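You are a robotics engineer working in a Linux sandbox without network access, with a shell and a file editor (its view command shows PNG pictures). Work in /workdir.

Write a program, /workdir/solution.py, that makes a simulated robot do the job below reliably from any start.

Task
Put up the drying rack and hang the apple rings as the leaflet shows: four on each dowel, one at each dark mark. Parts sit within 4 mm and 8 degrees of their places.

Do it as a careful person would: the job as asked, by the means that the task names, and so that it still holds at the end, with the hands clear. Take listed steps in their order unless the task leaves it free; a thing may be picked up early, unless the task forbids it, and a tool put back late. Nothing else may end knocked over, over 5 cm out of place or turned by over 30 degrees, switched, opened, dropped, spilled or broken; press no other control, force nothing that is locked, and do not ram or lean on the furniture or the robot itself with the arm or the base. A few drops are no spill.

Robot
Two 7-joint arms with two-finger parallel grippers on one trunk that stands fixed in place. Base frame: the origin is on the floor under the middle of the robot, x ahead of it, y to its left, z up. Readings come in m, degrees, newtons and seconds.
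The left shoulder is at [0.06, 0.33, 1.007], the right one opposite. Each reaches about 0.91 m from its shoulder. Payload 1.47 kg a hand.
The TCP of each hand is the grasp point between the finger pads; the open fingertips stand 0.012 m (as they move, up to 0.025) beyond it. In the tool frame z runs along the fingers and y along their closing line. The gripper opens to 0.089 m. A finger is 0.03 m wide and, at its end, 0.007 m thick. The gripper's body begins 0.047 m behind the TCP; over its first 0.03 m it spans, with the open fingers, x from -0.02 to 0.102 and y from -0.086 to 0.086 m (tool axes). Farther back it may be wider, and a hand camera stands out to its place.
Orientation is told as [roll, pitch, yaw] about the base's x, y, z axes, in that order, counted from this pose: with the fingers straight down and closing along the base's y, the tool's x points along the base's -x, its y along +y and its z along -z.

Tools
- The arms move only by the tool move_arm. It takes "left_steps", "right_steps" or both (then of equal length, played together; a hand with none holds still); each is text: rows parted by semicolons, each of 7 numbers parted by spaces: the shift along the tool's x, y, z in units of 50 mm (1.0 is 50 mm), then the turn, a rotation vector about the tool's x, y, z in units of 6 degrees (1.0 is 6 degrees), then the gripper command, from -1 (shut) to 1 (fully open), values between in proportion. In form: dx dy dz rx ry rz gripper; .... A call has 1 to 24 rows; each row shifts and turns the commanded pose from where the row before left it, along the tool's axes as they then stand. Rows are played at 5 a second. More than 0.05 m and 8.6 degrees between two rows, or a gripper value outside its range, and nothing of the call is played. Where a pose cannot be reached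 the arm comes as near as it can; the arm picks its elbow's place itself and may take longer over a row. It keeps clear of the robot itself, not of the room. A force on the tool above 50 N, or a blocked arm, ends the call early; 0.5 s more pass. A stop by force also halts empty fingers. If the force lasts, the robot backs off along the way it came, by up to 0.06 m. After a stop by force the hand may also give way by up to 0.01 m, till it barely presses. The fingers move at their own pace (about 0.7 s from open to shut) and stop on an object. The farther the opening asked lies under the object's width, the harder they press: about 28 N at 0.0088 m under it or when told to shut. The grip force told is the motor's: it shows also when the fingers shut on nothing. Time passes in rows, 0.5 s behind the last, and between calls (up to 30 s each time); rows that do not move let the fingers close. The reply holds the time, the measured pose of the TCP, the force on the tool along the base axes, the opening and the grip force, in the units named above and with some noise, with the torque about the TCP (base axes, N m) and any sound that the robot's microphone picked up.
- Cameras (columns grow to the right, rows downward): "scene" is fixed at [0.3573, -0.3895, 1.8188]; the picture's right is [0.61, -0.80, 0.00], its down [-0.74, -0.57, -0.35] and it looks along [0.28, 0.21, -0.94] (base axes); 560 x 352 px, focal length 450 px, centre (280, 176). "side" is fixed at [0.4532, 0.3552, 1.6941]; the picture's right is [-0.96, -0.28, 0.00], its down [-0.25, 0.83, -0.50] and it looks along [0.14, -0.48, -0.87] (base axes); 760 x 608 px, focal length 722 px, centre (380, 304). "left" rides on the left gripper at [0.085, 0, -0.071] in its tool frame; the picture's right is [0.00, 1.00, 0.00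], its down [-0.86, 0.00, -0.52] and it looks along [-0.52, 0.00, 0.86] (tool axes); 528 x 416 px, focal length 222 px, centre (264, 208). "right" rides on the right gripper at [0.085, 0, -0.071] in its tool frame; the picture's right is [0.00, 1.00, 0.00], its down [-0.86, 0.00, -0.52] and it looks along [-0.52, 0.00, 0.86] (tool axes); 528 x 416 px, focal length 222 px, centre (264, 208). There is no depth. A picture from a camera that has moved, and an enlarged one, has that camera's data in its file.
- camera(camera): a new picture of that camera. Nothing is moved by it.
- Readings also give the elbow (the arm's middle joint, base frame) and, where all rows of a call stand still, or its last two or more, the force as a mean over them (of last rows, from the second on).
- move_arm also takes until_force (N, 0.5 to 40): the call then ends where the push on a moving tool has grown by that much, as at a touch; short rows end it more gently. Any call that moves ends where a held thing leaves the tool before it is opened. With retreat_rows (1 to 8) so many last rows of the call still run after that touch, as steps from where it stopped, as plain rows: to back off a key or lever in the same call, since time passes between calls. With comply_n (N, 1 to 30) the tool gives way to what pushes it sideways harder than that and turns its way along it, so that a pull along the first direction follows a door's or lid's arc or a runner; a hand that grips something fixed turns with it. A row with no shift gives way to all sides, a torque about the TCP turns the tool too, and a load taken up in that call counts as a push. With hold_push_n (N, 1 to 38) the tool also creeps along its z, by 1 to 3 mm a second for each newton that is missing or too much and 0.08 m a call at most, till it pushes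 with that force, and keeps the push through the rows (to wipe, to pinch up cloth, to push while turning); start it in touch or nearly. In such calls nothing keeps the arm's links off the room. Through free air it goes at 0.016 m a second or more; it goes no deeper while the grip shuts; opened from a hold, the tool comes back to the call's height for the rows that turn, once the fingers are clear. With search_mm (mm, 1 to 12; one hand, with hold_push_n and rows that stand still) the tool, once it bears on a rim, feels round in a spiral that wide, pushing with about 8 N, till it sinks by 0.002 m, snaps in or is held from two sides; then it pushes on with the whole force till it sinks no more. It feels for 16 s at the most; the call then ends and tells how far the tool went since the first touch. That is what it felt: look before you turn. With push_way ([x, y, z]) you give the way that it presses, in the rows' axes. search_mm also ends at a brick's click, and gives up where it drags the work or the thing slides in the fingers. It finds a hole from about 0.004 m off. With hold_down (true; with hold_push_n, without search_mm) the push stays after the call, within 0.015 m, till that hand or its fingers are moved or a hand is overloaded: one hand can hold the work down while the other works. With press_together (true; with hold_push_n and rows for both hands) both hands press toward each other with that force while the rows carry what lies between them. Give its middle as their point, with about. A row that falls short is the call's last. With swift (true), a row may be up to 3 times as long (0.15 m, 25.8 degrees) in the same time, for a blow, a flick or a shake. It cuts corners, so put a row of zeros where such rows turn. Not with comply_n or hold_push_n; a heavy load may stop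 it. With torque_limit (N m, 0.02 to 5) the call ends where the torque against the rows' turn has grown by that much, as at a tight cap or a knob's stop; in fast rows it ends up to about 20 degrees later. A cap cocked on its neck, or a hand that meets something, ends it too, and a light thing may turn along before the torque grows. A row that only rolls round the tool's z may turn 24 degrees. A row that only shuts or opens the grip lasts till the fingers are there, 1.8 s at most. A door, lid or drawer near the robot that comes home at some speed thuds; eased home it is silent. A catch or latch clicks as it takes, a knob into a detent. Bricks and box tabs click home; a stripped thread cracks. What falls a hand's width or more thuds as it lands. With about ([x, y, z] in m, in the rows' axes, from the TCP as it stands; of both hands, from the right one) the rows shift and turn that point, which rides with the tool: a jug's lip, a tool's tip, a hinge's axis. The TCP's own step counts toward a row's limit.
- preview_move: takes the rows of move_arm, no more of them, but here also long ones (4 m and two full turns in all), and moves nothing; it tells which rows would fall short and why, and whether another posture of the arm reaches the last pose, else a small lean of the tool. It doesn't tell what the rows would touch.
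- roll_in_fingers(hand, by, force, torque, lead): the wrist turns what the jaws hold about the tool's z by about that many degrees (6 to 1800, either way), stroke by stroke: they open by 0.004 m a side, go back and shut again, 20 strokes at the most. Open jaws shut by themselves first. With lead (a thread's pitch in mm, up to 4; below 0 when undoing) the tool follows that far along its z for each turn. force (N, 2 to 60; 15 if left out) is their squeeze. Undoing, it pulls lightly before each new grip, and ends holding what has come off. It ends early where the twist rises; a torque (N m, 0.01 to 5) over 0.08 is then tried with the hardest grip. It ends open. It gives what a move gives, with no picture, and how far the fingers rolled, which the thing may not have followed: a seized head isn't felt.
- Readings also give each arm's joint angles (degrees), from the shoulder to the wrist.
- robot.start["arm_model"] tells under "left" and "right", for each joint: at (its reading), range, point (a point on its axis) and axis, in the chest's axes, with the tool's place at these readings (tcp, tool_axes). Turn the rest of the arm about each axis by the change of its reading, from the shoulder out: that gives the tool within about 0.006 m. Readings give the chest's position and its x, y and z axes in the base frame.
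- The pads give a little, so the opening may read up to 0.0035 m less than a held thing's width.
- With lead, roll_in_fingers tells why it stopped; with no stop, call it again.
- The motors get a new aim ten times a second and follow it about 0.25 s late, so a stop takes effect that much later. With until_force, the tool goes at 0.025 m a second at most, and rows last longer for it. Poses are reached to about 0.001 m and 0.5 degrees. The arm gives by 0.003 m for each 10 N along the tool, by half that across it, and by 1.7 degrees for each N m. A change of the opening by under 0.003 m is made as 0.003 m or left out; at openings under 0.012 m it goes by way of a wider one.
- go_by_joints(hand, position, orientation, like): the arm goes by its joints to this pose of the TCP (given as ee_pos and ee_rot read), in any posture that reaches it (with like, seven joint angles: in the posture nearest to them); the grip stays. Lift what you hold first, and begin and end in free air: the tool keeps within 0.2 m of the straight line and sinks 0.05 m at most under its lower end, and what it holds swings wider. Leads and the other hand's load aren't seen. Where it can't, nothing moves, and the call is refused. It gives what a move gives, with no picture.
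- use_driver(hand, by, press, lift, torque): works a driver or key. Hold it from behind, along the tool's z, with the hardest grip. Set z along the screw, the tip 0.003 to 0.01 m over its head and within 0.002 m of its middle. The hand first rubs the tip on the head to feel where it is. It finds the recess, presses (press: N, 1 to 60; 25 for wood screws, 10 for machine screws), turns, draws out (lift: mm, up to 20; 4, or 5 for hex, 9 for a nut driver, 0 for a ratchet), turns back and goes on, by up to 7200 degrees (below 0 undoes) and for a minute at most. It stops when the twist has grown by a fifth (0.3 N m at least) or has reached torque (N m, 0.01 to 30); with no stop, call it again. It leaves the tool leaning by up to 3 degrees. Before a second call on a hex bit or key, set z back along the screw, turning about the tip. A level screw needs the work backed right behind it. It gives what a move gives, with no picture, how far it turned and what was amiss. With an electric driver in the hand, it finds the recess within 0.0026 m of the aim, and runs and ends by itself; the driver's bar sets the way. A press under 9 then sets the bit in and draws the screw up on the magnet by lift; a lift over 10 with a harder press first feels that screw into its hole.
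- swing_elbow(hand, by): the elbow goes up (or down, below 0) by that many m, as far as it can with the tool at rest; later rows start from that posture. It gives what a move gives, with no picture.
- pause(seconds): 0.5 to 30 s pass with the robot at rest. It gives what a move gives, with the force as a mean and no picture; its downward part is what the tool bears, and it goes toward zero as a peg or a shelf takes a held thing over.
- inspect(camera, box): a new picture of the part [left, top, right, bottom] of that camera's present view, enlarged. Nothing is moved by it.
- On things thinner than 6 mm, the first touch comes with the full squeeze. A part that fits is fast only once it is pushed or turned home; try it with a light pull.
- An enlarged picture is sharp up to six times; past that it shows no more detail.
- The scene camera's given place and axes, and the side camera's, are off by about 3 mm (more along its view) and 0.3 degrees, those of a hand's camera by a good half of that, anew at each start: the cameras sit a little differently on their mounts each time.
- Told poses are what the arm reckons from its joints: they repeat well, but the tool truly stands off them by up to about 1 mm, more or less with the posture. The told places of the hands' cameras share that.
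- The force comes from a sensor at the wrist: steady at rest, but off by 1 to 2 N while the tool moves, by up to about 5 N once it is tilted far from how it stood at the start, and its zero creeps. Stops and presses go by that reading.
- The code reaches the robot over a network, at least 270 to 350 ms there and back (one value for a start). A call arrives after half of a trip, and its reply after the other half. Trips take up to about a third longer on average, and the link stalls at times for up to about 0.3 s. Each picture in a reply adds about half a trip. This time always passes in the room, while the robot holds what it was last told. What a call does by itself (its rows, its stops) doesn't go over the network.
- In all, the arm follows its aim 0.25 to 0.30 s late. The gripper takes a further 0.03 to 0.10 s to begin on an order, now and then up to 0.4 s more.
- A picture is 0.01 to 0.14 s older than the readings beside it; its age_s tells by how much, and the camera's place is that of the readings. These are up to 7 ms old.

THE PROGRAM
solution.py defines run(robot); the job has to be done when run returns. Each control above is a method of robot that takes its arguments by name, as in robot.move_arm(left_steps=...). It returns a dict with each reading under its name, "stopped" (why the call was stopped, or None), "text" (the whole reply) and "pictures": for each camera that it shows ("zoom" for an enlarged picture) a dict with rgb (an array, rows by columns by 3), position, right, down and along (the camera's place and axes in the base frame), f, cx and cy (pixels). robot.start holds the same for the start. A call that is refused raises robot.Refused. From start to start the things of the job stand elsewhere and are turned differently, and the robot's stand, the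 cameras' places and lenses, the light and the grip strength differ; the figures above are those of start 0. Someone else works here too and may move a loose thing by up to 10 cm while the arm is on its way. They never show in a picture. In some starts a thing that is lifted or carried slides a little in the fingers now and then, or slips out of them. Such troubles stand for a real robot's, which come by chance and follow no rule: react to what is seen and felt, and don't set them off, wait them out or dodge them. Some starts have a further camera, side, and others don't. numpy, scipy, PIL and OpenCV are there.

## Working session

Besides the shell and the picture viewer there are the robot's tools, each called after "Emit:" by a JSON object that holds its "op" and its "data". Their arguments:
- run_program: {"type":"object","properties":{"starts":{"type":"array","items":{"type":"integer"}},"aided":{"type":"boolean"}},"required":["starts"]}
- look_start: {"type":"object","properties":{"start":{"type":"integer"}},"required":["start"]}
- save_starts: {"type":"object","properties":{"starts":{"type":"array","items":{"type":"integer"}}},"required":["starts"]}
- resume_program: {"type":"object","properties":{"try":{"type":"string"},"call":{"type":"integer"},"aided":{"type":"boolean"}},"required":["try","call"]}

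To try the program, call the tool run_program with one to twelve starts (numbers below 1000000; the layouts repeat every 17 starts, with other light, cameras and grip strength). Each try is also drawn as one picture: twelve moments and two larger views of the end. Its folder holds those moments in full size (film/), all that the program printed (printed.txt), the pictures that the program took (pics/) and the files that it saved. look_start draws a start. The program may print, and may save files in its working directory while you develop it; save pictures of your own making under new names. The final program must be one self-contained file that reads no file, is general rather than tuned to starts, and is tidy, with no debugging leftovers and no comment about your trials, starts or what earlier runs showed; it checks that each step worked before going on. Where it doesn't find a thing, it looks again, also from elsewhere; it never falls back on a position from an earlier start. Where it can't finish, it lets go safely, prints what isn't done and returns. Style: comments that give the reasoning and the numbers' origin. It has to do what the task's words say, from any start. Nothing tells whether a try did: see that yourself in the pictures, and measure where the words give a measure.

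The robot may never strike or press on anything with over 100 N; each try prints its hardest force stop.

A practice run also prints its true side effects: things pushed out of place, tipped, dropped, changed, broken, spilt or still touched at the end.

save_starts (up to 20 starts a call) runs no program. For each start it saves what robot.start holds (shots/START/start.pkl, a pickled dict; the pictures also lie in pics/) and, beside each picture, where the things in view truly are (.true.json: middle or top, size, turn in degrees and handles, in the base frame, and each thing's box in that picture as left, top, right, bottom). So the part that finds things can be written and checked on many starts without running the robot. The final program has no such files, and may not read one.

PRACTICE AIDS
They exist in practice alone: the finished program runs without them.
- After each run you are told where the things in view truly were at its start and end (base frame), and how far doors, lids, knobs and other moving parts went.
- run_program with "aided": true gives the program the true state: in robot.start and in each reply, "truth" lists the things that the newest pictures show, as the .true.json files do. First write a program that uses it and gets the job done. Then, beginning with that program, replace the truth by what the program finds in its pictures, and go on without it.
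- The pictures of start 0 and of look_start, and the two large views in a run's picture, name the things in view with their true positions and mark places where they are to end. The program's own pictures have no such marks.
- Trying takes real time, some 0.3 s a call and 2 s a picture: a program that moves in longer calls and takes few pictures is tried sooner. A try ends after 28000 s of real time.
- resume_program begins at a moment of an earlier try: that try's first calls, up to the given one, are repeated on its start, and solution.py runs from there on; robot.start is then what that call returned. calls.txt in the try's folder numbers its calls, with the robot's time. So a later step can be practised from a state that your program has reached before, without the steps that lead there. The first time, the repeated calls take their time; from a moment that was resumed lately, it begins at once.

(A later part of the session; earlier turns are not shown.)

```bash
cd /workdir && sed -n 291,530p src/f_hand.py
```

```text
    def swing_is_free(self, start, end):
        """Whether the arm can go by its joints, which all turn evenly, from one posture to another."""
        joints = np.linspace(start, end, 3 + int(np.abs(end - start).max() / 3))
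        rooms, heights = self.room([self.arm.forward(q)[0] for q in joints])
        return (rooms.min() >= min(0.018, rooms[0] - 0.002, rooms[-1] - 0.002)
                and heights.min() > max(0.008, min(heights[0], heights[-1], self.CRUISE - TABLE) - 0.012)
                and min(self.arm_room(q) for q in joints) > min(Arm.THICK, self.arm_room(start) - 0.002))

    def hops(self, track):
        """The few places on a track between which the arm can go by its joints."""
        while len(track) > 1:
            start = track[0][1]
            far = next((i for i in range(len(track) - 1, 1, -1)
                        if np.abs(track[i][1] - start).max() < 50 and self.swing_is_free(start, track[i][1])), 1)
            track = track[far:]
            yield track[0]

    def high_way(self, goal, then):
        """A free way up, across by the joints and down: the stops up, the joints, the stops down."""
        here = self.pose
        needed = min(0.012, self.room([here, goal])[0].min() - 0.001)
        for more in (0, 0.03, 0.06, 0.1, 0.15):
            up, down = self.way_up(here, more), self.way_up(goal, more)[::-1]
            track = self.follow(up, self.joints, steered=False)
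            if track and self.is_free(path_through(up, 0.015, 5) + path_through(down, 0.015, 5), needed):
                for _, end in self.postures(*down, *then):
                    if self.swing_is_free(track[-1][1], end):
                        return up, end, down
        return None

    def choose(self, options, gap, load=None):
        """The best of some options, or None. Each millimetre of room up to 12 makes up for a cost
        of 1, a posture near the arm's limits adds up to 5, and so does each like try before."""
        best, least = None, np.inf
        for option in sorted(options, key=lambda o: o.cost):
            if option.cost - 12 >= least:
                break
            stops = option.stops
            rooms, heights = self.room([stops[0], *path_through(stops, 0.02, 10)], gap, option.part, load)
            alike = sum(stops[-1].is_near(pose, 0.015, 7) for pose in self.tried)
            cost = option.cost - 1000 * min(rooms.min(), 0.012) + 5 * alike
            if cost < least and rooms.min() > 0.0015 and heights.min() > 0.0004 and self.postures(*stops):
                onward = option.onward()
                for twist, _ in self.postures(*stops, *onward)[:1] if onward is not None else ():
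                    if cost + max(0, twist - 130) / 8 < least:
                        best, least = option, cost + max(0, twist - 130) / 8
        return best

    # -- moving

    @property
    def home(self):
        return self.viewpoint(-0.17, 0.32)

    def viewpoint(self, ahead, aside, height=0.28):
        """A pose for looking down on the table, from the middle of the work; the elbow keeps off a wall."""
        x, y, _ = self.world.middle + [ahead, self.side * aside, 0]
        return Pose([x, np.clip(y, -0.42, 0.42), TABLE + height], leaning(0, 35))

    def play(self, rows, **options):
        grip = 2 * self.asked / self.WIDEST - 1
        text = '; '.join(' '.join(f'{v:.5f}' for v in (*row, grip)) for row in rows)
        return self.note(self.robot.move_arm(**{f'{self.name}_steps': text}, **options))

    def open(self, gap):
        """Set the opening, and wait for the fingers (0.7 s for the whole way, 5 rows a second)."""
        rows = 2 + int(abs(self.gap - gap) / 0.02)
        self.asked = gap
        return self.play([np.zeros(6)] * rows)

    def move(self, *stops, pace=0.04, guard=None):
        """Go straight from stop to stop, `pace` per row at most, starting and ending each gently.
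        With a guard (N), returns False where the tool met that force on the way."""
        rows, last = [], self.pose
        for start, stop in zip((last, *stops), stops):
            distance, turned = start.gap_to(stop)
            if stop is not stops[-1] and distance < 0.001 and turned < 0.5:
                continue
            count = int(np.ceil(max(distance / pace, turned / min(8, 250 * pace), 0.1) * (1 if guard else np.pi / 2)))
            for i in range(1, count + 1):
                pose = start.toward(stop, i / count if guard else (1 - np.cos(np.pi * i / count)) / 2)
                rows.append((np.r_[last.local(pose.p) / 0.05, turn_of(last.R.T @ pose.R) / 6], stop))
                last = pose
        for i in range(0, len(rows), 24):
            reply = self.play([r[0] for r in rows[i:i + 24]], **({'until_force': guard} if guard else {}))
            if guard and 'as much as was asked' in (reply['stopped'] or ''):
                return False
            self.check(reply)
        self.check_reached(stops[-1], 0.015)
        return True

    def check_reached(self, goal, within):
        if norm(self.pose.p - goal.p) > within:
            raise Trouble(f'the {self.name} arm fell short')

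    def check(self, reply):
        if self.load and ('left the tool' in (reply['stopped'] or '') or self.gap < 0.004):
            raise Trouble(f'the {self.name} hand lost what it held')
        if reply['stopped']:
            raise Trouble(f'the {self.name} arm was stopped: {reply["stopped"]}')

    def settle(self, goal, within=0.0005):
        """Joint friction leaves the tool up to 2 mm off; nudge it until the readings agree."""
        for _ in range(4):
            if not self.pose.is_near(goal, within, 600 * within):
                self.move(goal, pace=0.01)
        self.check_reached(goal, 0.003)

    def feel_down(self):
        """Let the arm feel round in a spiral for the hole under what it holds."""
        self.play([np.zeros(6)] * 2, hold_push_n=10, search_mm=4, push_way=(-Z @ self.pose.R).tolist())

    def approach(self, options, gap, pace=0.04):
        """Go to the first stop of the best option to which there is a way; returns that, or None."""
        options = list(options)
        for _ in range(6):
            choice = self.choose(options, gap)
            if not choice:
                break
            if self.go(choice.stops[0], [*choice.stops[1:], *choice.onward()], pace):
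                self.tried.append(choice.stops[-1])
                return choice
            options = [o for o in options if not o.stops[0].is_near(choice.stops[0], 0.03, 14)]
        return None

    def travel(self, goal, then=(), pace=0.04):
        if not self.go(goal, then, pace):
            raise Trouble(f'the {self.name} hand has no free way')

    def go(self, goal, then=(), pace=0.04):
        """Go to a pose through free air, in a posture from which the poses `then` can be reached;
        False if there is no such way.

        A load is carried low, so that it would not fall far. The empty hand makes long ways over
        the top and by the joints, which puts the elbow up again: on straight lines the posture
        creeps toward the joints' ends.
        """
        direct = self.load or self.pose.is_near(goal, 0.13, 25)
        return ((direct and self.go_low(goal, then, pace)) or self.go_high(goal, then)
                or (not direct and self.go_low(goal, then, pace))
                or (not self.load and bool(self.postures(goal, *then)) and self.go_high(self.home, ())
                    and (self.go_high(goal, then) or self.go_low(goal, then, pace))))

    def go_low(self, goal, then, pace):
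        for way in itertools.islice(self.low_ways(goal), 4):
            track = self.follow(way, self.joints, steered=False)
            if track and abs(track[-1][1][2]) < max(40, abs(self.joints[2]) + 5) and self.follow([goal, *then], track[-1][1]):
                self.move(*way[1:], pace=pace)
                return True
            # Left to itself the controller would throw the elbow out: set the posture on the way.
            track = self.follow(way, self.joints)
            if track and self.follow([goal, *then], track[-1][1]):
                return all(self.swing(*hop) for hop in self.hops(track))
        return False

    def go_high(self, goal, then):
        way = self.high_way(goal, then) if len(self.load) < 2 else None        # hung rings must stay level
        if not way:
            return False
        up, joints, (over, *down) = way
        if self.pose.gap_to(up[-1])[0] > 0.003:
            self.move(*up[1:], pace=0.03)
        if not self.swing(over, joints):
            return False
        if over.gap_to(goal)[0] > 0.001:
            self.move(*down, pace=0.03)
        return True

    def swing(self, pose, joints, splits=2):
        told = Rotation.from_matrix(pose.R @ np.diag([-1.0, 1.0, -1.0])).as_euler('xyz', degrees=True)
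        try:
            reply = self.robot.go_by_joints(hand=self.name, position=pose.p.tolist(), orientation=told.tolist(),
                                            like=joints.tolist())
        except self.robot.Refused:
            # A long swing that is refused may be granted in halves.
            half = (self.joints + joints) / 2
            return splits > 0 and self.swing(self.arm.forward(half)[0], half, splits - 1) and self.swing(pose, joints, splits - 1)
        self.check(self.note(reply))
        return True

    def raise_elbow(self):
        """From a low posture the elbow would swing out sideways, where a wall may be."""
        if abs(self.read('elbow')[1]) > 0.43:
            self.note(self.robot.swing_elbow(hand=self.name, by=0.2))

    def make_way(self):
        """Leave the middle of the table to the other hand."""
        if not self.load and (self.side * (self.pose.p - self.world.middle)[1] < 0.2 or self.pose.p[2] < 0.97):
            self.travel(self.home)

    def back_off(self):
        """Leave wherever the empty hand is by the clearest way: up, back along the fingers, or between."""
        here = self.pose
        ways = [here.shifted(0.05 * unit(a * Z - b * here.R[:, 2])) for a, b in ((1, 0), (1, 1), (0, 1))]
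        way = max(ways, key=lambda w: np.minimum(self.room(path_through([here, w], 0.005, 5))[0], 0.005).sum())
        self.move(way, pace=0.01, guard=6)

    def grasp(self, part, width=None):
        """Close on a part; False if the fingers did not stop at its width."""
        width = width or part.width
        asked = width - RING_GIVE if type(part) is Ring else 0
        for _ in range(3):
            if not self.open(asked)['stopped']:
                break
            self.open(width + 0.006)            # a touch that flickered has halted the fingers
        if not self.holds_something():
            self.play([np.zeros(6)] * 2)        # the gripper is at times 0.4 s late
        if self.holds_something() and width - 0.004 < self.gap < width + 0.002:
            self.carry(part)
            return True
        return False

    def still_holds(self):
        """Close again, since a stop halts the fingers, and feel whether the load is between them."""
        gap = self.gap
        self.open(self.asked)
        return self.holds_something() and self.gap > gap - 0.003

    def release(self, gap):
        self.unload()
        self.open(gap)
        if self.gap < gap - 0.003:
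            self.play([np.zeros(6)] * 3)

    def let_go(self):
        """The last resort: lower the load until it touches something, and leave it there."""
        self.move(self.pose.shifted((TABLE - self.pose.p[2]) * Z), pace=0.005, guard=3)
        self.release(self.held.opening)
        self.back_off()
```

```bash
cd /workdir && sed -n 1,330p src/g_job.py
```

```text
# ---------------------------------------------------------------- the job

def up_and_near(along, roll):
    """The direction square to a level axis, rolled from straight up toward the robot."""
    near = unit(np.cross(along, Z))
    near *= -np.sign(near[0])
    return np.cos(np.radians(roll)) * unit(Z - along * along[2]) + np.sin(np.radians(roll)) * near


def from_above(grip):
    return [grip.shifted(0.06 * Z), grip]


class Job:
    GRIP_DEEP = 0.028               # length of dowel between the pads while it is threaded
    GRIP_SHORT = 0.0115             # ... and when centred: it stands 14 mm out of the post
    PAD_CORNER = np.array([0.015, 0, fingertip(Dowel.width)])       # the one that reaches farthest along it
    LEAN, ROLL = 20, 70             # of the hand that holds a dowel, see end_grip
    RAISED = SLOT_DEEP - DOWEL_R + RING_R + 0.004       # above its bed, a ring passes the post by 4 mm
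    # Places to look from (ahead, aside, height), round by round as long as something is missing.
    VIEWPOINTS = (((-0.06, 0.22, 0.28), (-0.19, 0.06, 0.28), (-0.22, 0.32, 0.28)),
                  ((-0.04, 0.36, 0.24), (-0.06, 0.08, 0.24), (-0.24, 0.16, 0.22)),
                  ((-0.14, 0.38, 0.2), (-0.14, 0.2, 0.2), (-0.12, -0.08, 0.3)))

    def __init__(self, robot):
        self.robot, self.world = robot, World()
        readings = dict(robot.start)
        self.left, self.right = self.hands = [Hand(robot, self.world, n, readings) for n in ('left', 'right')]
        self.left.other, self.right.other = self.right, self.left
        self.trued = set()          # the rows that have been set right
        self.checked = False        # whether the last look at the whole rack found all in place
        self.setbacks = 0           # troubles since a step last worked

    def hand_on(self, side):
        return self.left if side > 0 else self.right

    def attempt(self, action, *arguments, times=1):
        """Whether an action went through without a trouble."""
        for _ in range(times):
            try:
                action(*arguments)
                return True
            except (Trouble, self.robot.Refused) as trouble:
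                print(trouble)
        return False

    def do(self):
        if self.attempt(self.look_around, times=3):
            for _ in range(70):     # without troubles the job has 19 steps
                self.setbacks = 0 if self.attempt(self.step) else self.setbacks + 1
                if self.checked or self.setbacks > 6:
                    break
                if self.setbacks:
                    self.attempt(self.recover, times=2)
        self.finish()

    def step(self):
        """Do the next thing in the leaflet's order."""
        world = self.world
        if not world.base:
            raise Trouble('the base is not to be seen')
        for side, row in itertools.product(SIDES, ROWS):
            if not world.post_in(row, side):
                return self.set_post(row, side)
        for row in ROWS:
            if row not in self.trued:
                return self.work_on_row(row, self.hand_on(-row))
        self.look_over_rack()

    def work_on_row(self, row, holder):
        world, threader = self.world, holder.other
        dowel = holder.held or world.dowel_in(row)
        rings = world.rings_on(dowel, threader.side) if dowel else []
        wanted = len(rings) < len(MARKS) and (threader.load or world.loose(Ring))
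        if not holder.load:
            if not dowel:
                return self.take_dowel(holder, row)
            return self.lift_dowel(holder, row) if wanted else self.true_row(holder, row)
        for ring, mark in zip(rings, MARKS):
            place = dowel.hanging(threader.side * mark).p
            if norm(ring.pose.p - place) > 0.008 and not threader.load:         # it slipped on the way in
                self.move_hung_ring(threader, dowel, ring, place)
                return self.look_at_hung_ring(threader, row, ring)
        if not wanted:
            return self.lay(holder, row)
        if threader.load or self.take_ring(threader, row, MARKS[len(rings)]):
            self.thread(threader, row, MARKS[len(rings)])

    # -- looking round, and starting afresh after a trouble

    def look_around(self):
        for hand in self.hands:
            hand.raise_elbow()
        for hand in self.hands:
            for aside in (0.3, 0.25, 0.35):
                hand.travel(hand.viewpoint(-0.1, aside))
                if hand.calibrate():
                    break
        pictures = [hand.look() for hand in self.hands]
        self.world.search(pictures, [Base])
        self.survey(pictures)

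    def survey(self, pictures):
        """Let the free hands look over the table until everything is accounted for."""
        world, free = self.world, [hand for hand in self.hands if not hand.load]
        for viewpoints in self.VIEWPOINTS:
            for hand in free:
                hand.other.make_way()
                pictures += [hand.look() for place in viewpoints if hand.go(hand.viewpoint(*place))]
            world.drop_moved(pictures)
            world.search(pictures)
            if world.base and free and not world.is_complete():
                world.search_rack(self.overlook(free[-1]))
                world.search(pictures, fallen=True)
            if world.is_complete():
                break

    def recover(self):
        """Find out what the hands really hold and where everything is now."""
        world = self.world
        for hand in sorted(self.hands, key=lambda h: type(h.held) is Dowel):
            part = hand.held
            if part and not hand.still_holds():
                world.forget(*hand.load)
                hand.release(part.opening)
                hand.back_off()
            elif part and part in world.placed():
                hand.release(hand.gap + 0.012)
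                hand.back_off()
            elif not part and hand.pose.p[2] < Hand.CRUISE + 0.03:
                hand.open(min(max(hand.gap + 0.01, hand.asked), Hand.WIDEST))
                hand.back_off()
        self.survey([hand.look() for hand in self.hands])
        self.trued = {row for row in self.trued if world.is_full(row)}
        for hand in self.hands:
            if type(hand.held) is Dowel:
                hand.carry(hand.held)
            elif hand.held and self.setbacks in (2, 4):     # this grip leads nowhere
                self.set_down(hand)

    def finish(self):
        """Put down what is still held, take the hands away and tell what is not done."""
        for hand in sorted(self.hands, key=lambda h: type(h.held) is Dowel):
            if type(hand.held) is Dowel:
                self.attempt(self.lay, hand, -hand.side)
            elif hand.held:
                self.attempt(self.set_down, hand)
            if hand.held:
                self.attempt(hand.let_go)
        for hand in self.hands:
            self.attempt(hand.make_way)
        faults = list(self.world.faults()) or ['the rings are not checked to be in their places'] * (not self.checked)
        if faults:
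            print('not done:', '; '.join(faults))

    def find_base_again(self, picture):
        if not self.world.measure_base([picture], [0.003, 0.003, 0, 0, 0, 0.5]):
            raise Trouble('the base is not where it was')

    # -- taking and putting down

    def pick(self, hand, parts, grips):
        """Take one of some parts of a kind by the best of its `grips(part)`; False if none will do."""
        if not parts:
            return False
        hand.other.make_way()
        hand.open(parts[0].opening)
        choice = hand.approach([option for part in parts for option in grips(part)], hand.asked)
        if not choice:
            return False
        part = choice.part
        self.look_closely(hand, part)
        # That choice was made from afar. Make it anew, keeping the hand's turn if that can be.
        choice = hand.approach([o._replace(cost=o.cost + hand.pose.gap_to(o.stops[0])[1]) for o in grips(part)], hand.asked)
        if not choice:
            return self.pick(hand, [p for p in parts if p is not part], grips)
        grip = choice.stops[-1]
        hand.move(grip.shifted(0.022 * Z))
        hand.settle(grip.shifted(0.022 * Z), 0.001)
        if not hand.move(grip, guard=3.5) and hand.pose.gap_to(grip)[0] > 0.003:
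            raise Trouble('the hand met something on its way down')
        if type(part) is not Ring:
            hand.settle(grip, 0.0008)
        # The pads draw the part to their middle, and square a post.
        closing = hand.pose.R[:, 1]
        if type(part) is Post:
            part.pose = part.pose.squared(closing)
        if type(part) is not Dowel:
            part.pose = part.pose.shifted(closing * (closing @ (hand.pose.p - part.pose.p)))
        if not hand.grasp(part):
            raise Trouble('the fingers missed')
        hand.move(hand.pose.shifted({Post: 0.012, Ring: 0.02, Dowel: 0.025}[type(part)] * Z), pace=0.01)
        return True

    def look_closely(self, hand, part):
        """Measure a loose part from just above. One picture tells its height and tilt poorly: the ground gives those."""
        world, pictures = self.world, [hand.look_at(part)]
        play = [0.003] * 3 + list(np.minimum(part.play[3:], 0.5 + 5 * part.pose.R[2] ** 2))
        nudged = [part.pose.shifted([x, y, 0]) for x, y in itertools.product(np.arange(-0.01, 0.011, 0.005), repeat=2)]
        if not (world.seek(part, pictures, part.twins(), play) or world.seek(part, pictures, nudged, play, needed=0.7)):
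            world.belied.append(part.pose.p)
            world.forget(part)
            raise Trouble('a part is not where it was')
        world.ground(part)

    def fetch(self, hand, kind, grips):
        """Take a part that lies awkwardly by any grip, and put it down properly for a hand."""
        for taker in (hand, hand.other):
            if not taker.load and self.pick(taker, self.world.loose(kind), grips):
                return self.set_down(taker, hand.side)
        raise Trouble(f'no {kind.__name__.lower()} can be taken')

    def set_down(self, hand, side=None):
        """Stand a post up, or lay a ring flat, on a clear and even spot beside the rack."""
        world, part = self.world, hand.held
        hand.measure_grip([hand.look_at(part)], [0.001, 0.001, 0.001, 2, 2, 2])
        held = hand.load[part]
        up = held.R[:, 2] if type(part) is Post else pointing(held.R[:, 2], -Z)

        def options():
            for x, y in itertools.product(np.arange(-0.16, 0.05, 0.025), np.arange(0.18, 0.35, 0.025)):
                spot = (world.middle + [x, (side or hand.side) * y, 0]) * [1, 1, 0] + (TABLE + 0.003) * Z
                on_mat = min([1, *(np.abs(m.pose.local(spot)[:2]).max() - MAT_HALF[0] for m in world.all(Mat))])
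                clear = min([0.06, *(b.distance(spot) - part.half[0] for b in world.others(part) + world.rest)])
                if abs(on_mat) > part.half[0] + 0.006 and clear > 0.015:
                    for heading in range(-180, 180, 30):
                        R = turn(Z, heading) @ frame(up, Z + 0.3 * X).T
                        tool = placing(held.p, R, spot + (part.half[2] + 2 * MAT_HALF[2] * (on_mat < 0)) * Z)
                        if type(part) is Ring or abs((R @ held.R)[1, 1]) > 0.8:        # the slot as in the rack
                            yield Option(abs(heading) / 30 - 200 * clear + 20 * norm(tool.p - hand.pose.p),
                                         [tool.shifted(0.025 * Z), tool])
        choice = hand.approach(options(), part.opening, pace=0.02)
        if not choice:
            raise Trouble('there is no room to put a part down')
        hand.move(choice.stops[-1].shifted(-0.006 * Z), pace=0.003, guard=2.5)
        hand.release(part.opening)
        world.ground(part)
        hand.back_off()

    # -- posts

    def seated_tool(self, grip, seat):
        """The tool's pose when the post that it holds so is in its seat, with the hand on the near side."""
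        tools = [seat * Pose(np.zeros(3), turn(Z, a)) * grip.inverse() for a in (0, 180)]
        return max(tools, key=lambda tool: tool.R[:, 2] @ seat.R[:, 0])

    def set_post(self, row, side):
        world, hand = self.world, self.hand_on(side)
        seat = world.base.seat(row, side)

        def grips(post):
            """Pads on the two slotted faces, 13 mm under the top; tilted, the arm reaches the far sockets."""
            heading = heading_of(pointing(post.pose.R[:, 0], X))
            aside = side * world.base.pose.local(post.pose.p)[1]
            for tilt in (35, 42, 28, 21, 50) if post.upright else ():
                grip = placing([-0.003, 0, 0.012], leaning(heading, tilt), post.pose.at((POST_HALF[2] - 0.013) * Z))
                tool = self.seated_tool(grip.inverse() * post.pose, seat)
                for twist, _ in hand.postures(*from_above(grip), tool.shifted(0.03 * Z), tool)[:1]:
                    # The inner post first: it would stand in the way of the outer one.
                    cost = abs(tilt - 35) / 5 + max(0, twist - 70) / 10 + 100 * (aside < 0) + 50 * abs(aside)
                    yield Option(cost, from_above(grip), post, lambda tool=tool: [tool.shifted(0.03 * Z), tool])

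        def any_grips(post):
            """Also for a fallen one: 25 mm under its top, the pads' corner 7 mm past its axis."""
            for roll, tilt in itertools.product((0, 90, 180, 270), (55, -55, 70, -70, 40)):
                R = post.pose.R @ leaning(roll, tilt)
                across = post.pose.R @ turn(Z, roll) @ X * np.sign(tilt)
                grip = placing([0.015 * np.sign(R[:, 0] @ across), 0, fingertip(post.width)], R,
                               post.pose.at((POST_HALF[2] - 0.03) * Z) + 0.007 * across)
                if R[2, 2] < -0.5:
                    yield Option(abs(tilt - 55) / 30 + 20 * post.upright + 50 * norm(post.pose.p - seat.p), from_above(grip), post)
        if hand.other.load:
            self.set_down(hand.other)
        elif hand.load or self.pick(hand, world.loose(Post), grips):
            self.insert(hand, row, side)
        else:
            self.fetch(hand, Post, any_grips)

    def insert(self, hand, row, side):
        world, post = self.world, hand.held

        def tool(height, short=0):
            return self.seated_tool(hand.load[post], world.base.seat(row, side) * Pose([-short, 0, height]))
        # Held 25 mm short, the post leaves its socket open to view: one picture shows both, so that
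        # the camera's errors drop out. The socket leaves it only 0.5 mm a side.
        hand.travel(tool(SOCKET_DEEP + 0.01, 0.025), then=[tool(0)], pace=0.02)
        socket = world.base.seat(row, side).at([[0.04, s * 0.03, SOCKET_DEEP - POST_HALF[2]] for s in SIDES])
        picture = hand.look(np.vstack([post.block().skin(0.05), socket]))
        if not hand.measure_grip([picture], [0.002, 0.0003, 0.001, 0.2, 2, 0.2]):
            raise Trouble('the post sits badly in the fingers')
        self.find_base_again(picture)
        hand.move(tool(SOCKET_DEEP + 0.004), pace=0.01)
        hand.settle(tool(SOCKET_DEEP + 0.004))
        hand.move(tool(-0.008), pace=0.003, guard=8)
        if not world.post_in(row, side):
            hand.feel_down()
        if not world.post_in(row, side):
            hand.move(tool(SOCKET_DEEP + 0.01), pace=0.01)
            raise Trouble('the post does not go in')
        hand.release(post.opening)
        post.pose = world.base.seat(row, side)
        hand.move(hand.pose.shifted(0.06 * Z), pace=0.02)
        if not world.measure(post, [hand.look_at(post)], post.play_in_rack, needed=0.5):
            world.forget(post)
            raise Trouble('the post is not in its socket')

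    # -- dowels

    def end_grip(self, dowel_pose, side, deep, roll, sunk=0.002):
        """The tool's pose with the last `deep` of the dowel's end on that side between the pads.

        The hand leans away from the rings, to leave room for the other one and for the posts.
        Rolled toward the robot, its pads lie above and below the dowel: they then bear the rings'
        lever by pressure, while friction alone lets the dowel sag at about 0.07 N m (four rings).
        """
        inward = pointing(dowel_pose.R[:, 1], -side * Y)
        out = up_and_near(inward, roll)
        R = frame(np.sin(np.radians(self.LEAN)) * inward - np.cos(np.radians(self.LEAN)) * out, inward)
        corner = dowel_pose.p + (deep - DOWEL_HALF) * inward - sunk * out
        return placing(self.PAD_CORNER, R, corner)

    def holding_at(self, holder, grip, row, height, before=0, roll=ROLL):
        """The pose of a hand that holds a dowel so, at a height over its forks, with the pads just
        outside the post. The dowel is then still 16 mm too far toward that hand."""
        along = pointing(grip.R[:, 1], X)
        bed = self.world.base.bed(row)
        inward = -holder.side * bed.R[:, 1]
        return placing(grip.p + along * (along @ (self.PAD_CORNER - grip.p)),
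                       frame(inward, up_and_near(inward, roll)) @ frame(along, -Z).T,
                       bed.at([-before, holder.side * (DOWEL_HALF - self.GRIP_SHORT), height]))
```

```bash
cd /workdir && sed -n 331,640p src/g_job.py; cat src/z_dev.py
```

```text
    def take_dowel(self, holder, row):
        def grips(dowel):
            for roll, sunk in itertools.product((0, 10, 20, 30), (0.002, 0.0005)):
                grip = self.end_grip(dowel.pose, holder.side, self.GRIP_DEEP, roll, sunk)
                # The farther one first, so that none is carried over the other.
                yield Option(abs(roll - 10) / 10 + (sunk < 0.002) * 2 - 300 * dowel.pose.p[0], from_above(grip), dowel,
                             lambda grip=grip: self.dowel_way(holder, grip.inverse() * dowel.pose, row))
        if holder.other.load:
            return self.set_down(holder.other)
        if not self.pick(holder, self.world.loose(Dowel), grips):
            raise Trouble('no dowel can be taken')
        stops = self.dowel_way(holder, holder.load[holder.held], row)
        for i, stop in enumerate(stops[:-1]):
            if not holder.go(stop, then=stops[i + 1:], pace=0.02) and i == 2:
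                raise Trouble('the dowel cannot be brought to its forks')

    def dowel_way(self, holder, grip, row):
        """Low to the rack, up in front of the near posts, over them to its own, and down."""
        return [*(self.holding_at(holder, grip, -1, height, before=0.03, roll=20) for height in (-0.03, 0.025)),
                *(self.holding_at(holder, grip, row, height) for height in (self.RAISED, 0))]

    def present(self, holder, row, pictures=()):
        """See how the dowel sits in the fingers, and hold it level over its forks."""
        dowel = holder.held
        swung = [dowel.pose.turned(turn(holder.pose.R[:, 1], a), holder.pose.p) for a in (-4, -2, 2, 4)]
        lengthwise = 0.003 * (len(holder.load) == 1)        # only the marks tell that, and rings hide them
        if not holder.measure_grip([holder.look_at(dowel), *pictures], [0.003, lengthwise, 0.003, 1.5, 0, 1.5], 0.006, swung):
            raise Trouble('the dowel sits badly in the fingers')
        station = self.holding_at(holder, holder.load[dowel], row, self.RAISED)
        ends = [[0, s * DOWEL_HALF, 0] for s in SIDES]
        if norm(dowel.pose.at(ends) - (station * holder.load[dowel]).at(ends)).max() > 0.0015:
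            holder.travel(station, pace=0.008)

    def lay(self, holder, row):
        world, dowel = self.world, holder.held

        def tool(height):
            return self.holding_at(holder, holder.load[dowel], row, height)
        picture = self.overlook(holder.other)
        self.present(holder, row, [picture])
        holder.move(tool(0.013), pace=0.008)
        holder.settle(tool(0.013))
        holder.move(tool(0.0005), pace=0.002, guard=3)
        if not world.dowel_in(row):
            holder.move(tool(self.RAISED), pace=0.008)
            raise Trouble('the dowel does not go into the forks')
        holder.release(dowel.opening)
        holder.move(holder.pose.shifted(0.04 * holder.side * world.base.pose.R[:, 1]), pace=0.015)

    def shift_of(self, row):
        return self.world.base.bed(row).local(self.world.dowel_in(row).pose.p)[1]

    def grip_in_forks(self, hand, row, deep):
        """Come in from the side and take a dowel's end where it stands out of its post."""
        dowel = self.world.dowel_in(row)
        # 1 mm high, so that the closing fingers lift the dowel rather than press on the post.
        grip = self.end_grip(dowel.pose, hand.side, deep, self.ROLL, 0.004).shifted(0.001 * Z)
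        aside = grip.shifted((deep + 0.014) * hand.side * self.world.base.pose.R[:, 1])
        hand.open(dowel.opening)
        hand.travel(aside, then=[grip])
        hand.settle(aside)
        if not hand.move(grip, pace=0.004, guard=3) and hand.pose.gap_to(grip)[0] > 0.003:
            raise Trouble('the hand met something on its way to the dowel')
        hand.settle(grip)
        if not hand.grasp(dowel):
            raise Trouble('the fingers missed the dowel')
        return grip

    def shift_dowel(self, holder, row, goal):
        """Carry a dowel along in its forks by its very end. Slid instead, it would drag the loose posts askew."""
        along, shift = self.world.base.pose.R[:, 1], self.shift_of(row)
        hand = holder if min(holder.side * shift, holder.side * goal) > -0.004 else holder.other
        grip = self.grip_in_forks(hand, row, self.GRIP_SHORT + min(0, hand.side * shift, hand.side * goal * (hand is holder)))
        there = grip.shifted(((goal if hand is holder else 0) - shift) * along)
        hand.move(grip.shifted(0.002 * Z), there.shifted(0.002 * Z), pace=0.004)
        hand.settle(there.shifted(0.002 * Z))
        hand.move(there.shifted(-0.0005 * Z), pace=0.002, guard=3)
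        hand.release(Dowel.opening)
        hand.move(hand.pose.shifted(0.03 * hand.side * along), pace=0.015)

    def lift_dowel(self, holder, row):
        """Take a dowel out of its forks again, to thread the rings that it lacks."""
        if holder.other.load:
            return self.set_down(holder.other)
        self.inspect_row(holder.other, row)
        goal = holder.side * (self.GRIP_DEEP - self.GRIP_SHORT)
        if abs(self.shift_of(row) - goal) > 0.002:
            return self.shift_dowel(holder, row, goal)
        self.grip_in_forks(holder, row, self.GRIP_DEEP)
        holder.move(holder.pose.shifted(self.RAISED * Z), pace=0.006)

    # -- rings

    def ring_grip(self, ring, up, heading, tilt, sunk):
        """Across the ring, with the pads' lowest corner `sunk` under its middle plane; at a steep
        tilt that corner is just past its centre."""
        axes = frame(up, X + 0.01 * Y) @ turn(Z, heading)
        corner = ring.pose.p + axes @ [0.0015 - 0.014 * max(0, 1 - tilt / 45), 0, -sunk]
        return placing([-0.015, 0, fingertip(ring.width)], axes @ leaning(0, tilt), corner)

    def take_ring(self, hand, row, mark):
        """False if a ring first had to be put where it can be taken."""
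        world = self.world

        def farness(ring):
            return 100 * norm(ring.pose.p - self.turning_place(hand))

        def onward(ring, grip):
            held = grip.inverse() * ring.pose
            stops = self.threading(hand, ring, held, row, mark)
            return stops and [self.ring_level(hand, held), *stops]

        def grips(ring):
            """The steep tilt lets the dowel pass the camera later on."""
            for heading, tilt, sunk in itertools.product(range(-75, 76, 15), (57, 52, 46), (0.003, 0.001)):
                grip = self.ring_grip(ring, pointing(ring.pose.R[:, 2], Z), heading, tilt, sunk)
                cost = farness(ring) + abs(heading + 15 * hand.side) / 20 + (57 - tilt) / 3 + 4 * (sunk < 0.003)
                yield Option(cost, from_above(grip), ring, lambda grip=grip: onward(ring, grip))

        def any_grips(ring):
            for face, heading, tilt in itertools.product((1, -1), range(-180, 180, 15), (0, 20, 35, 50)):
                grip = self.ring_grip(ring, face * ring.pose.R[:, 2], heading, tilt, 0.003)
                if grip.R[2, 2] < -0.5:
                    yield Option(farness(ring) - 2 * grip.R[0, 0], from_above(grip), ring)
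        if not self.pick(hand, world.loose(Ring), grips):
            self.fetch(hand, Ring, any_grips)
            return False
        held = hand.load[hand.held]
        hand.go(self.ring_level(hand, held), then=self.threading(hand, hand.held, held, row, mark) or (), pace=0.025)
        return True

    def turning_place(self, hand):
        """Where a ring is turned upright: beside the rack, low, and far from the table's edge."""
        return self.world.base.pose.at([0, hand.side * 0.21, 0.045])

    def ring_level(self, hand, held):
        heading = heading_of(self.world.base.pose.R[:, 0]) - 15 * hand.side
        R = turn(Z, heading) @ frame(pointing(held.R[:, 2], X), Z).T
        return placing(held.p, R, self.turning_place(hand) - 0.018 * Z)

    def threading(self, hand, ring, held, row, mark):
        """The stops by which a ring, held so, is slid over the free tip to a mark (counted toward
        that tip), or None."""
        dowel = hand.other.held
        out = pointing(dowel.pose.R[:, 1], hand.side * Y)
        axis = pointing(held.R[:, 2], X)
        options = []
        for roll, skew in itertools.product((0, 15, 30, 45), (0, 4, 8, 12)):
            # Tipping the ring a little takes the camera off the dowel's line; it swings back by its weight.
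            R = turn(unit(np.cross(out, Z)), skew) @ frame(out, up_and_near(out, roll)) @ frame(axis, -Z).T
            # The top of the hole is where it will hang.
            at_mark = placing(held.p, R, dowel.pose.p + (mark + HOLE_R * np.sin(np.radians(skew))) * out)
            options.append(Option(abs(roll - 15) / 15 + skew / 2, [
                placing(held.p, R, self.turning_place(hand)), at_mark.shifted((DOWEL_HALF + 0.025 - mark) * out),
                at_mark, at_mark.shifted(-(HANG - 0.003) * Z), at_mark * Pose(-0.07 * Z)], ring))
        choice = hand.choose(options, ring.opening, load={})
        return choice and choice.stops

    def thread(self, hand, row, mark):
        holder, ring = hand.other, hand.held

        def plan():
            stops = self.threading(hand, ring, hand.load[ring], row, mark)
            if not stops:
                raise Trouble('the ring cannot be brought to the dowel')
            return stops
        if not self.threading(hand, ring, hand.load[ring], row, mark):
            self.present(holder, row)
        stops = plan()
        if hand.pose.gap_to(stops[1])[1] > 30:
            hand.go(stops[0], then=stops[1:], pace=0.025)
        hand.travel(stops[1], then=stops[2:], pace=0.02)
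        if not hand.measure_grip([hand.look_at(ring)], [0.002, 0.002, 0.00015, 5, 5, 0]):
            raise Trouble('the ring sits badly in the fingers')
        self.present(holder, row)
        _, before_tip, at_mark, lowered, away = plan()
        hand.settle(before_tip, 0.001)
        hand.move(at_mark, pace=0.018)
        hand.settle(at_mark, 0.0007)
        hand.move(lowered, pace=0.004)
        hand.release(ring.opening)
        ring.pose = holder.held.hanging(hand.side * mark)
        holder.carry(ring)
        hand.move(away, pace=0.02)
        self.look_at_hung_ring(hand, row, ring)

    def look_at_hung_ring(self, hand, row, ring):
        holder, dowel = hand.other, hand.other.held
        picture = hand.look_at(ring, dowel)
        if not self.measure_hung_ring(dowel, ring, picture):
            holder.unload(ring)
            raise Trouble('the ring does not hang where it should')
        holder.carry(ring)
        self.present(holder, row, [picture])

    def measure_hung_ring(self, dowel, ring, picture):
        """False, and the ring is forgotten, if it does not hang near its place."""
        station = dowel.station_of(ring.pose.p)
        guesses = [dowel.hanging(station + by, askew) for by in (0, -0.005, 0.005) for askew in (0, -10, 10, -20, 20)]
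        if not self.world.seek(ring, [picture], guesses, ring.play_in_rack, 0.005):
            self.world.forget(ring)
            return False
        ring.pose = Pose(dowel.hanging(dowel.station_of(ring.pose.p)).p, ring.pose.R)
        return True

    def move_hung_ring(self, hand, dowel, ring, place):
        """Nip a hung ring's top between its faces, which squares it, and carry it along to a place."""
        along = pointing(dowel.pose.R[:, 1], Y)
        under = dowel.pose.p + dowel.station_of(ring.pose.p) * along
        shift = along * ((place - under) @ along)

        def grips():
            for tilt in (30, 40, 20, 50):
                # The fingertips stay 6 mm from the dowel.
                grip = placing([0, 0, fingertip(2 * RING_HALF) + DOWEL_R + 0.006], leaning(heading_of(along) - 90, tilt), under)
                yield Option(abs(tilt - 30) / 10, [grip * Pose(-0.05 * Z), grip, grip.shifted(shift)], ring)
        hand.other.make_way()
        hand.open(0.026)
        choice = hand.approach(grips(), hand.asked)
        if not choice:
            raise Trouble('a hung ring cannot be reached')
        above, grip, goal = choice.stops
        hand.settle(above, 0.001)
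        if not hand.move(grip, guard=3):
            raise Trouble('the hand met something on its way to the hung ring')
        hand.other.unload(ring)
        if not hand.grasp(ring, 2 * RING_HALF):
            raise Trouble('the fingers missed the hung ring')
        hand.move(grip.shifted(0.002 * Z), goal.shifted(0.002 * Z), pace=0.004)
        hand.settle(goal.shifted(0.0005 * Z))
        hand.release(0.02)
        ring.pose = dowel.hanging(dowel.station_of(place))
        hand.move(hand.pose * Pose(-0.05 * Z), pace=0.015)

    # -- truing and checking

    def overlook(self, hand):
        """A picture of the rack from above. The camera looks a little backward, past its fingers."""
        base = self.world.base.pose
        if abs(base.local(hand.other.pose.p)[1]) < 0.1:
            hand.other.make_way()
        for near, aside in ((0.02, 0.02), (0.04, 0.05), (0.07, 0.1)):
            R = leaning(heading_of(base.R[:, 0]), hand.DOWNWARD - 8)
            goal = placing(hand.mount.p, R, base.at([-near, hand.side * aside, 0.31]))
            if hand.pose.is_near(goal, 0.005, 2) or (hand.postures(goal) and hand.go(goal)):
                picture = hand.look(Block(base, BASE_HALF + [0, 0.02, 0.09]).skin(0.1))
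                self.find_base_again(picture)
                return picture
        raise Trouble('the rack cannot be looked at')

    def inspect_row(self, viewer, row):
        world, picture = self.world, self.overlook(viewer)
        dowel = world.dowel_in(row)
        rings = world.rings_on(dowel)
        guesses = [world.base.bed(row) * Pose((self.shift_of(row) + by) * Y) for by in (0, -0.006, 0.006)]
        if not world.seek(dowel, [picture], guesses, dowel.play_in_rack, 0.006):
            world.forget(dowel, *rings)
            raise Trouble('the dowel is not in the forks')
        for ring in rings:
            if not self.measure_hung_ring(dowel, ring, picture):
                raise Trouble('a ring is not where it was hung')

    def rings_off(self, row, share):
        """The rings that are off by more than a share of the 4 mm and 8 degrees allowed, with their places."""
        bed, found = self.world.base.bed(row), []
        for ring, mark in zip(self.world.rings_on(self.world.dowel_in(row), -row), MARKS):
            place = bed.at([0, -row * mark + self.shift_of(row) / 2, -HANG])     # between the mark and where it should be
            turned = angle_between(pointing(ring.pose.R[:, 2], Y), bed.R[:, 1])
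            if norm(ring.pose.p - place) > share * 0.004 or turned > share * 8:
                found.append((ring, place))
        return found

    def true_row(self, holder, row):
        """Centre the dowel, and set right each ring that is off by half of what is allowed."""
        for _ in range(4):
            self.inspect_row(holder.other, row)
            if abs(self.shift_of(row)) > 0.0015:
                self.shift_dowel(holder, row, 0)
            elif self.rings_off(row, 0.5):
                for ring, place in self.rings_off(row, 0.5):
                    self.move_hung_ring(self.hand_on((place - self.world.middle)[1]), self.world.dowel_in(row), ring, place)
            else:
                break
        self.trued.add(row)

    def look_over_rack(self):
        """The last check, with the hands off the work."""
        world = self.world
        if not world.is_complete():
            self.survey([])         # with both hands free, all of the table can be seen
        self.left.make_way()
        for row in ROWS:
            if world.dowel_in(row):
                self.inspect_row(self.right, row)
            lacking = not world.dowel_in(row) or (world.loose(Ring) and not world.is_full(row))
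            if lacking or abs(self.shift_of(row)) > 0.003 or self.rings_off(row, 0.8):
                self.trued.discard(row)
        self.checked = self.trued == set(ROWS)


def run(robot):
    Job(robot).do()

# ---- development instrumentation
import pickle as _pk, sys as _sys, traceback as _tb
_T={'n':0, 'job':None, 'log':[], 'stock':[], 'calls':0}
def _say(*a):
    j=_T['job'];print('%5.0f'%(j.left.readings['time'] if j else 0),*a)
def _mm(v): return '['+' '.join('%.1f'%x for x in np.atleast_1d(v)*1000)+']'
def _dg(v): return '['+' '.join('%.1f'%x for x in np.atleast_1d(v))+']'
_KIND={'Base':'rack base','Post':'forked','Dowel':'wooden dowel','Ring':'apple ring','Mat':'blue'}
_note=Hand.note
def _n(self,reply):
    for l in reply.get('text','').split('\n'):
        if any(k in l for k in ('short by','leant','thud','sound','heard','blocked','left the tool','keeps clear','itself')): _say('!',self.name,l[:200])
    return _note(self,reply)
Hand.note=_n
_pic=Hand.picture
def _p(self,raw,reply):
    p=_pic(self,raw,reply);p.raw=raw;p.hand=self.name;p.truth=reply.get('truth');return p
Hand.picture=_p
def _strip(p): return dict(hand=p.hand,eye=p.eye,told=np.array(p.raw['position']),axes=p.axes,f=p.f,cx=p.raw['cx'],cy=p.raw['cy'],hands=[(b.pose.p,b.pose.R,b.half,b.disc) for b in p.hands])
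def _truth(kind,p,pictures):
    tr=[t for q in pictures for t in (q.truth or []) if _KIND[kind] in t['name'] and 'centre' in t]
    return min(tr,key=lambda t:norm(t['centre']-p)) if tr else None
_fit=fit
def fit(*a,**k):
    r=_fit(*a,**k)
    if _T.get('best') is None or r[1]>_T['best'][1]: _T['best']=r
    return r
def _logged(name):
    f=getattr(World,name)
    def g(self,part,pictures,*a,**k):
        before=part.pose;_T['best']=None
        ok=f(self,part,pictures,*a,**k)
        who=_sys._getframe(1);who=(who.f_back if who.f_code.co_name in('measure_grip','measure_base','measure_hung_ring') else who).f_code.co_name
        if who=='confirm' or _T['best'] is None: return ok
        pose,support,count=_T['best'];kind=type(part).__name__;t=_truth(kind,pose.p,pictures)
        ax=2 if kind in('Ring','Post') else 1
        _say('  m%d'%_T['n'],who,name[0],kind,'ok' if ok else 'FAIL','%.2f'%support,count,'moved',_mm(pose.p-before.p),'%.1f'%before.gap_to(pose)[1],*(('err',_mm(pose.p-t['centre']),'true',t['yaw'],t['tilt']) if t else ()),'axis',_dg(np.degrees(np.arcsin(np.clip(pose.R[:,ax],-1,1)))))
        _T['log'].append(dict(n=_T['n'],who=who,kind=kind,before=(before.p,before.R),after=(pose.p,pose.R),play=a[0 if name=='measure' else 1],support=support,truth=t,others=[(b.pose.p,b.pose.R,b.half,b.disc) for b in self.others(part)],pics=[_strip(p) for p in pictures]))
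        _T['n']+=1
        return ok
    setattr(World,name,g)
_logged('measure');_logged('seek')
def _things(w): return [(type(p).__name__,p.pose.p,p.pose.R,p.carried) for p in w.things]
_ts=World.search
def _t(self,pictures,*a,**k):
    old={id(t):t.pose for t in self.things};keep=list(self.things)
    _T['stock'].append(dict(things=_things(self),pics=[_strip(p) for p in pictures],truth=[t for p in pictures for t in p.truth or []],bare=self.bare.copy()))
    _ts(self,pictures,*a,**k)
    _say('  stock',len(_T['stock'])-1,len(pictures),'missing',[k.__name__ for k in self.missing()],'gone',[(type(t).__name__,_mm(t.pose.p)) for t in keep if t not in self.things])
    for t in self.things:
        kind=type(t).__name__;tr=_truth(kind,t.pose.p,pictures)
        if (len(keep)>1 and (id(t) not in old or old[id(t)].gap_to(t.pose)[0]>.003)) or (tr and norm(t.pose.p-tr['centre'])>.004):
            _say('    thing',kind,'new' if id(t) not in old else 'old',_mm(t.pose.p),'z',_dg(t.pose.R[:,2]),*(('err',_mm(t.pose.p-tr['centre']),tr['yaw'],tr['tilt']) if tr else ()))
World.search=_t
_fg=World.forget
def _f2(self,*parts):
    _say('  forget',*[(type(t).__name__,_mm(t.pose.p)) for t in parts],_sys._getframe(1).f_code.co_name);_fg(self,*parts)
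World.forget=_f2
_sr=World.search_rack
def _sr2(self,picture):
    keep=list(self.things);_sr(self,picture);_say('  rack found',*[(type(t).__name__,_mm(t.pose.p)) for t in self.things if t not in keep])
World.search_rack=_sr2
_fd=Hand.feel_down
def _fd2(self):
    p=self.pose;_fd(self);_say('  felt',_mm(self.pose.p-p.p),self.readings['stopped'])
Hand.feel_down=_fd2
def _trace(cls,name):
    f=getattr(cls,name)
    def g(self,*a,**k):
        _say('>',name,*[getattr(x,'name',round(x,4) if isinstance(x,(int,float)) else type(x).__name__) for x in a])
        return f(self,*a,**k)
    setattr(cls,name,g)
for _f in 'set_post insert take_dowel take_ring thread lay shift_dowel lift_dowel survey recover move_hung_ring fetch set_down true_row look_over_rack finish'.split():
    if hasattr(Job,_f): _trace(Job,_f)
_ti=Trouble.__init__
def _tr(self,*a):
    _ti(self,*a);_say('TROUBLE',*a,'@',*[f.name for f in _tb.extract_stack() if len(f.name)>3 and f.name[0] not in '_<'][-4:])
Trouble.__init__=_tr
_sw=Hand.go_high
def _s(self,goal,then):
    r=_sw(self,goal,then)
    if not r: _say('  swing failed',self.name,_mm(goal.p),_dg(self.joints))
    return r
Hand.go_high=_s
_sw2=Hand.swing
def _s2(self,pose,joints,splits=2):
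    r=_sw2(self,pose,joints,splits)
    if not r or splits<2 or np.abs(self.joints-joints).max()>8: _say('  hop',self.name,r,_dg(joints.round()),_dg((self.joints-joints).round()))
    return r
Hand.swing=_s2
_grasp=Hand.grasp
def _g(self,*a):
    r=_grasp(self,*a);_say('  grasp',r,self.gap,self.read('grasp_force'),'J',_dg(self.joints.round()));return r
Hand.grasp=_g
_mv=Hand.move
def _mv2(self,*stops,pace=0.04,guard=None):
    f0=np.array(self.read('ft_force'));p0=self.pose
    r=_mv(self,*stops,pace=pace,guard=guard)
    if guard: _say('  guarded',r,'went',_mm(self.pose.p-p0.p),'left',_mm(stops[-1].p-self.pose.p),'dF',_dg(np.array(self.read('ft_force'))-f0),'T',_dg(100*np.array(self.read('torque'))),*(() if r else ('J',_dg(self.joints.round()))))
    return r
Hand.move=_mv2
_cal=Hand.calibrate
def _c(self):
    r=_cal(self);_say('  calibrate',self.name,r,_mm(self.mount.p));return r
Hand.calibrate=_c
_ro=Job.rings_off
def _ro2(self,row,share):
    r=_ro(self,row,share);bed=self.world.base.bed(row);R=self.world.rings_on(self.world.dowel_in(row))
    _say('  errors',row,_mm(self.shift_of(row)),_mm([bed.local(x.pose.p)[1]-m for x,m in zip(R,MARKS)]),_dg([angle_between(pointing(x.pose.R[:,2],Y),bed.R[:,1]) for x in R]),len(r));return r
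Job.rings_off=_ro2
def _report(robot,job):
    T=[t for c in ('scene','left','right') for t in robot.camera(camera=c).get('truth',[]) if 'centre' in t]
    T=list({(t['name'],tuple(t['centre'])):t for t in T}.values())
    b=[t for t in T if 'rack base' in t['name']]
    if not b: return
    B=Pose(b[0]['centre'],turn(Z,b[0]['yaw']+90))
    for k in ('forked','wooden','apple'):
        print('END',k,*['%s y%d t%d'%(_mm(B.local(np.array(t['centre']))).replace('.0',''),(t['yaw']-b[0]['yaw']+45)%90-45,t['tilt']) for t in sorted(T,key=lambda t:(round(B.local(np.array(t['centre']))[0],1),t['centre'][1])) if k in t['name'] and t.get('yaw') is not None])
_init=Job.__init__
def _i(self,robot):
    _init(self,robot);_T['job']=self
Job.__init__=_i
_run=run
def run(robot):
    import io,contextlib
    buf=io.StringIO()
    with contextlib.redirect_stdout(buf):
        try:
            if '_inject' in globals(): _inject(robot)
            _run(robot)
        except Exception: print('EXC',_tb.format_exc()[-900:])
        _say('finished')
        if 'truth' in robot.start: _report(robot,_T['job'])
    open('log.txt','w').write(buf.getvalue());_pk.dump(_T['log'],open('fits.pkl','wb'));_pk.dump(_T['stock'],open('stock.pkl','wb'))
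    print('\n'.join(l[:120] for l in buf.getvalue().split('\n') if 'TROUBLE' in l or 'Error' in l or 'not done' in l)[-300:])
```

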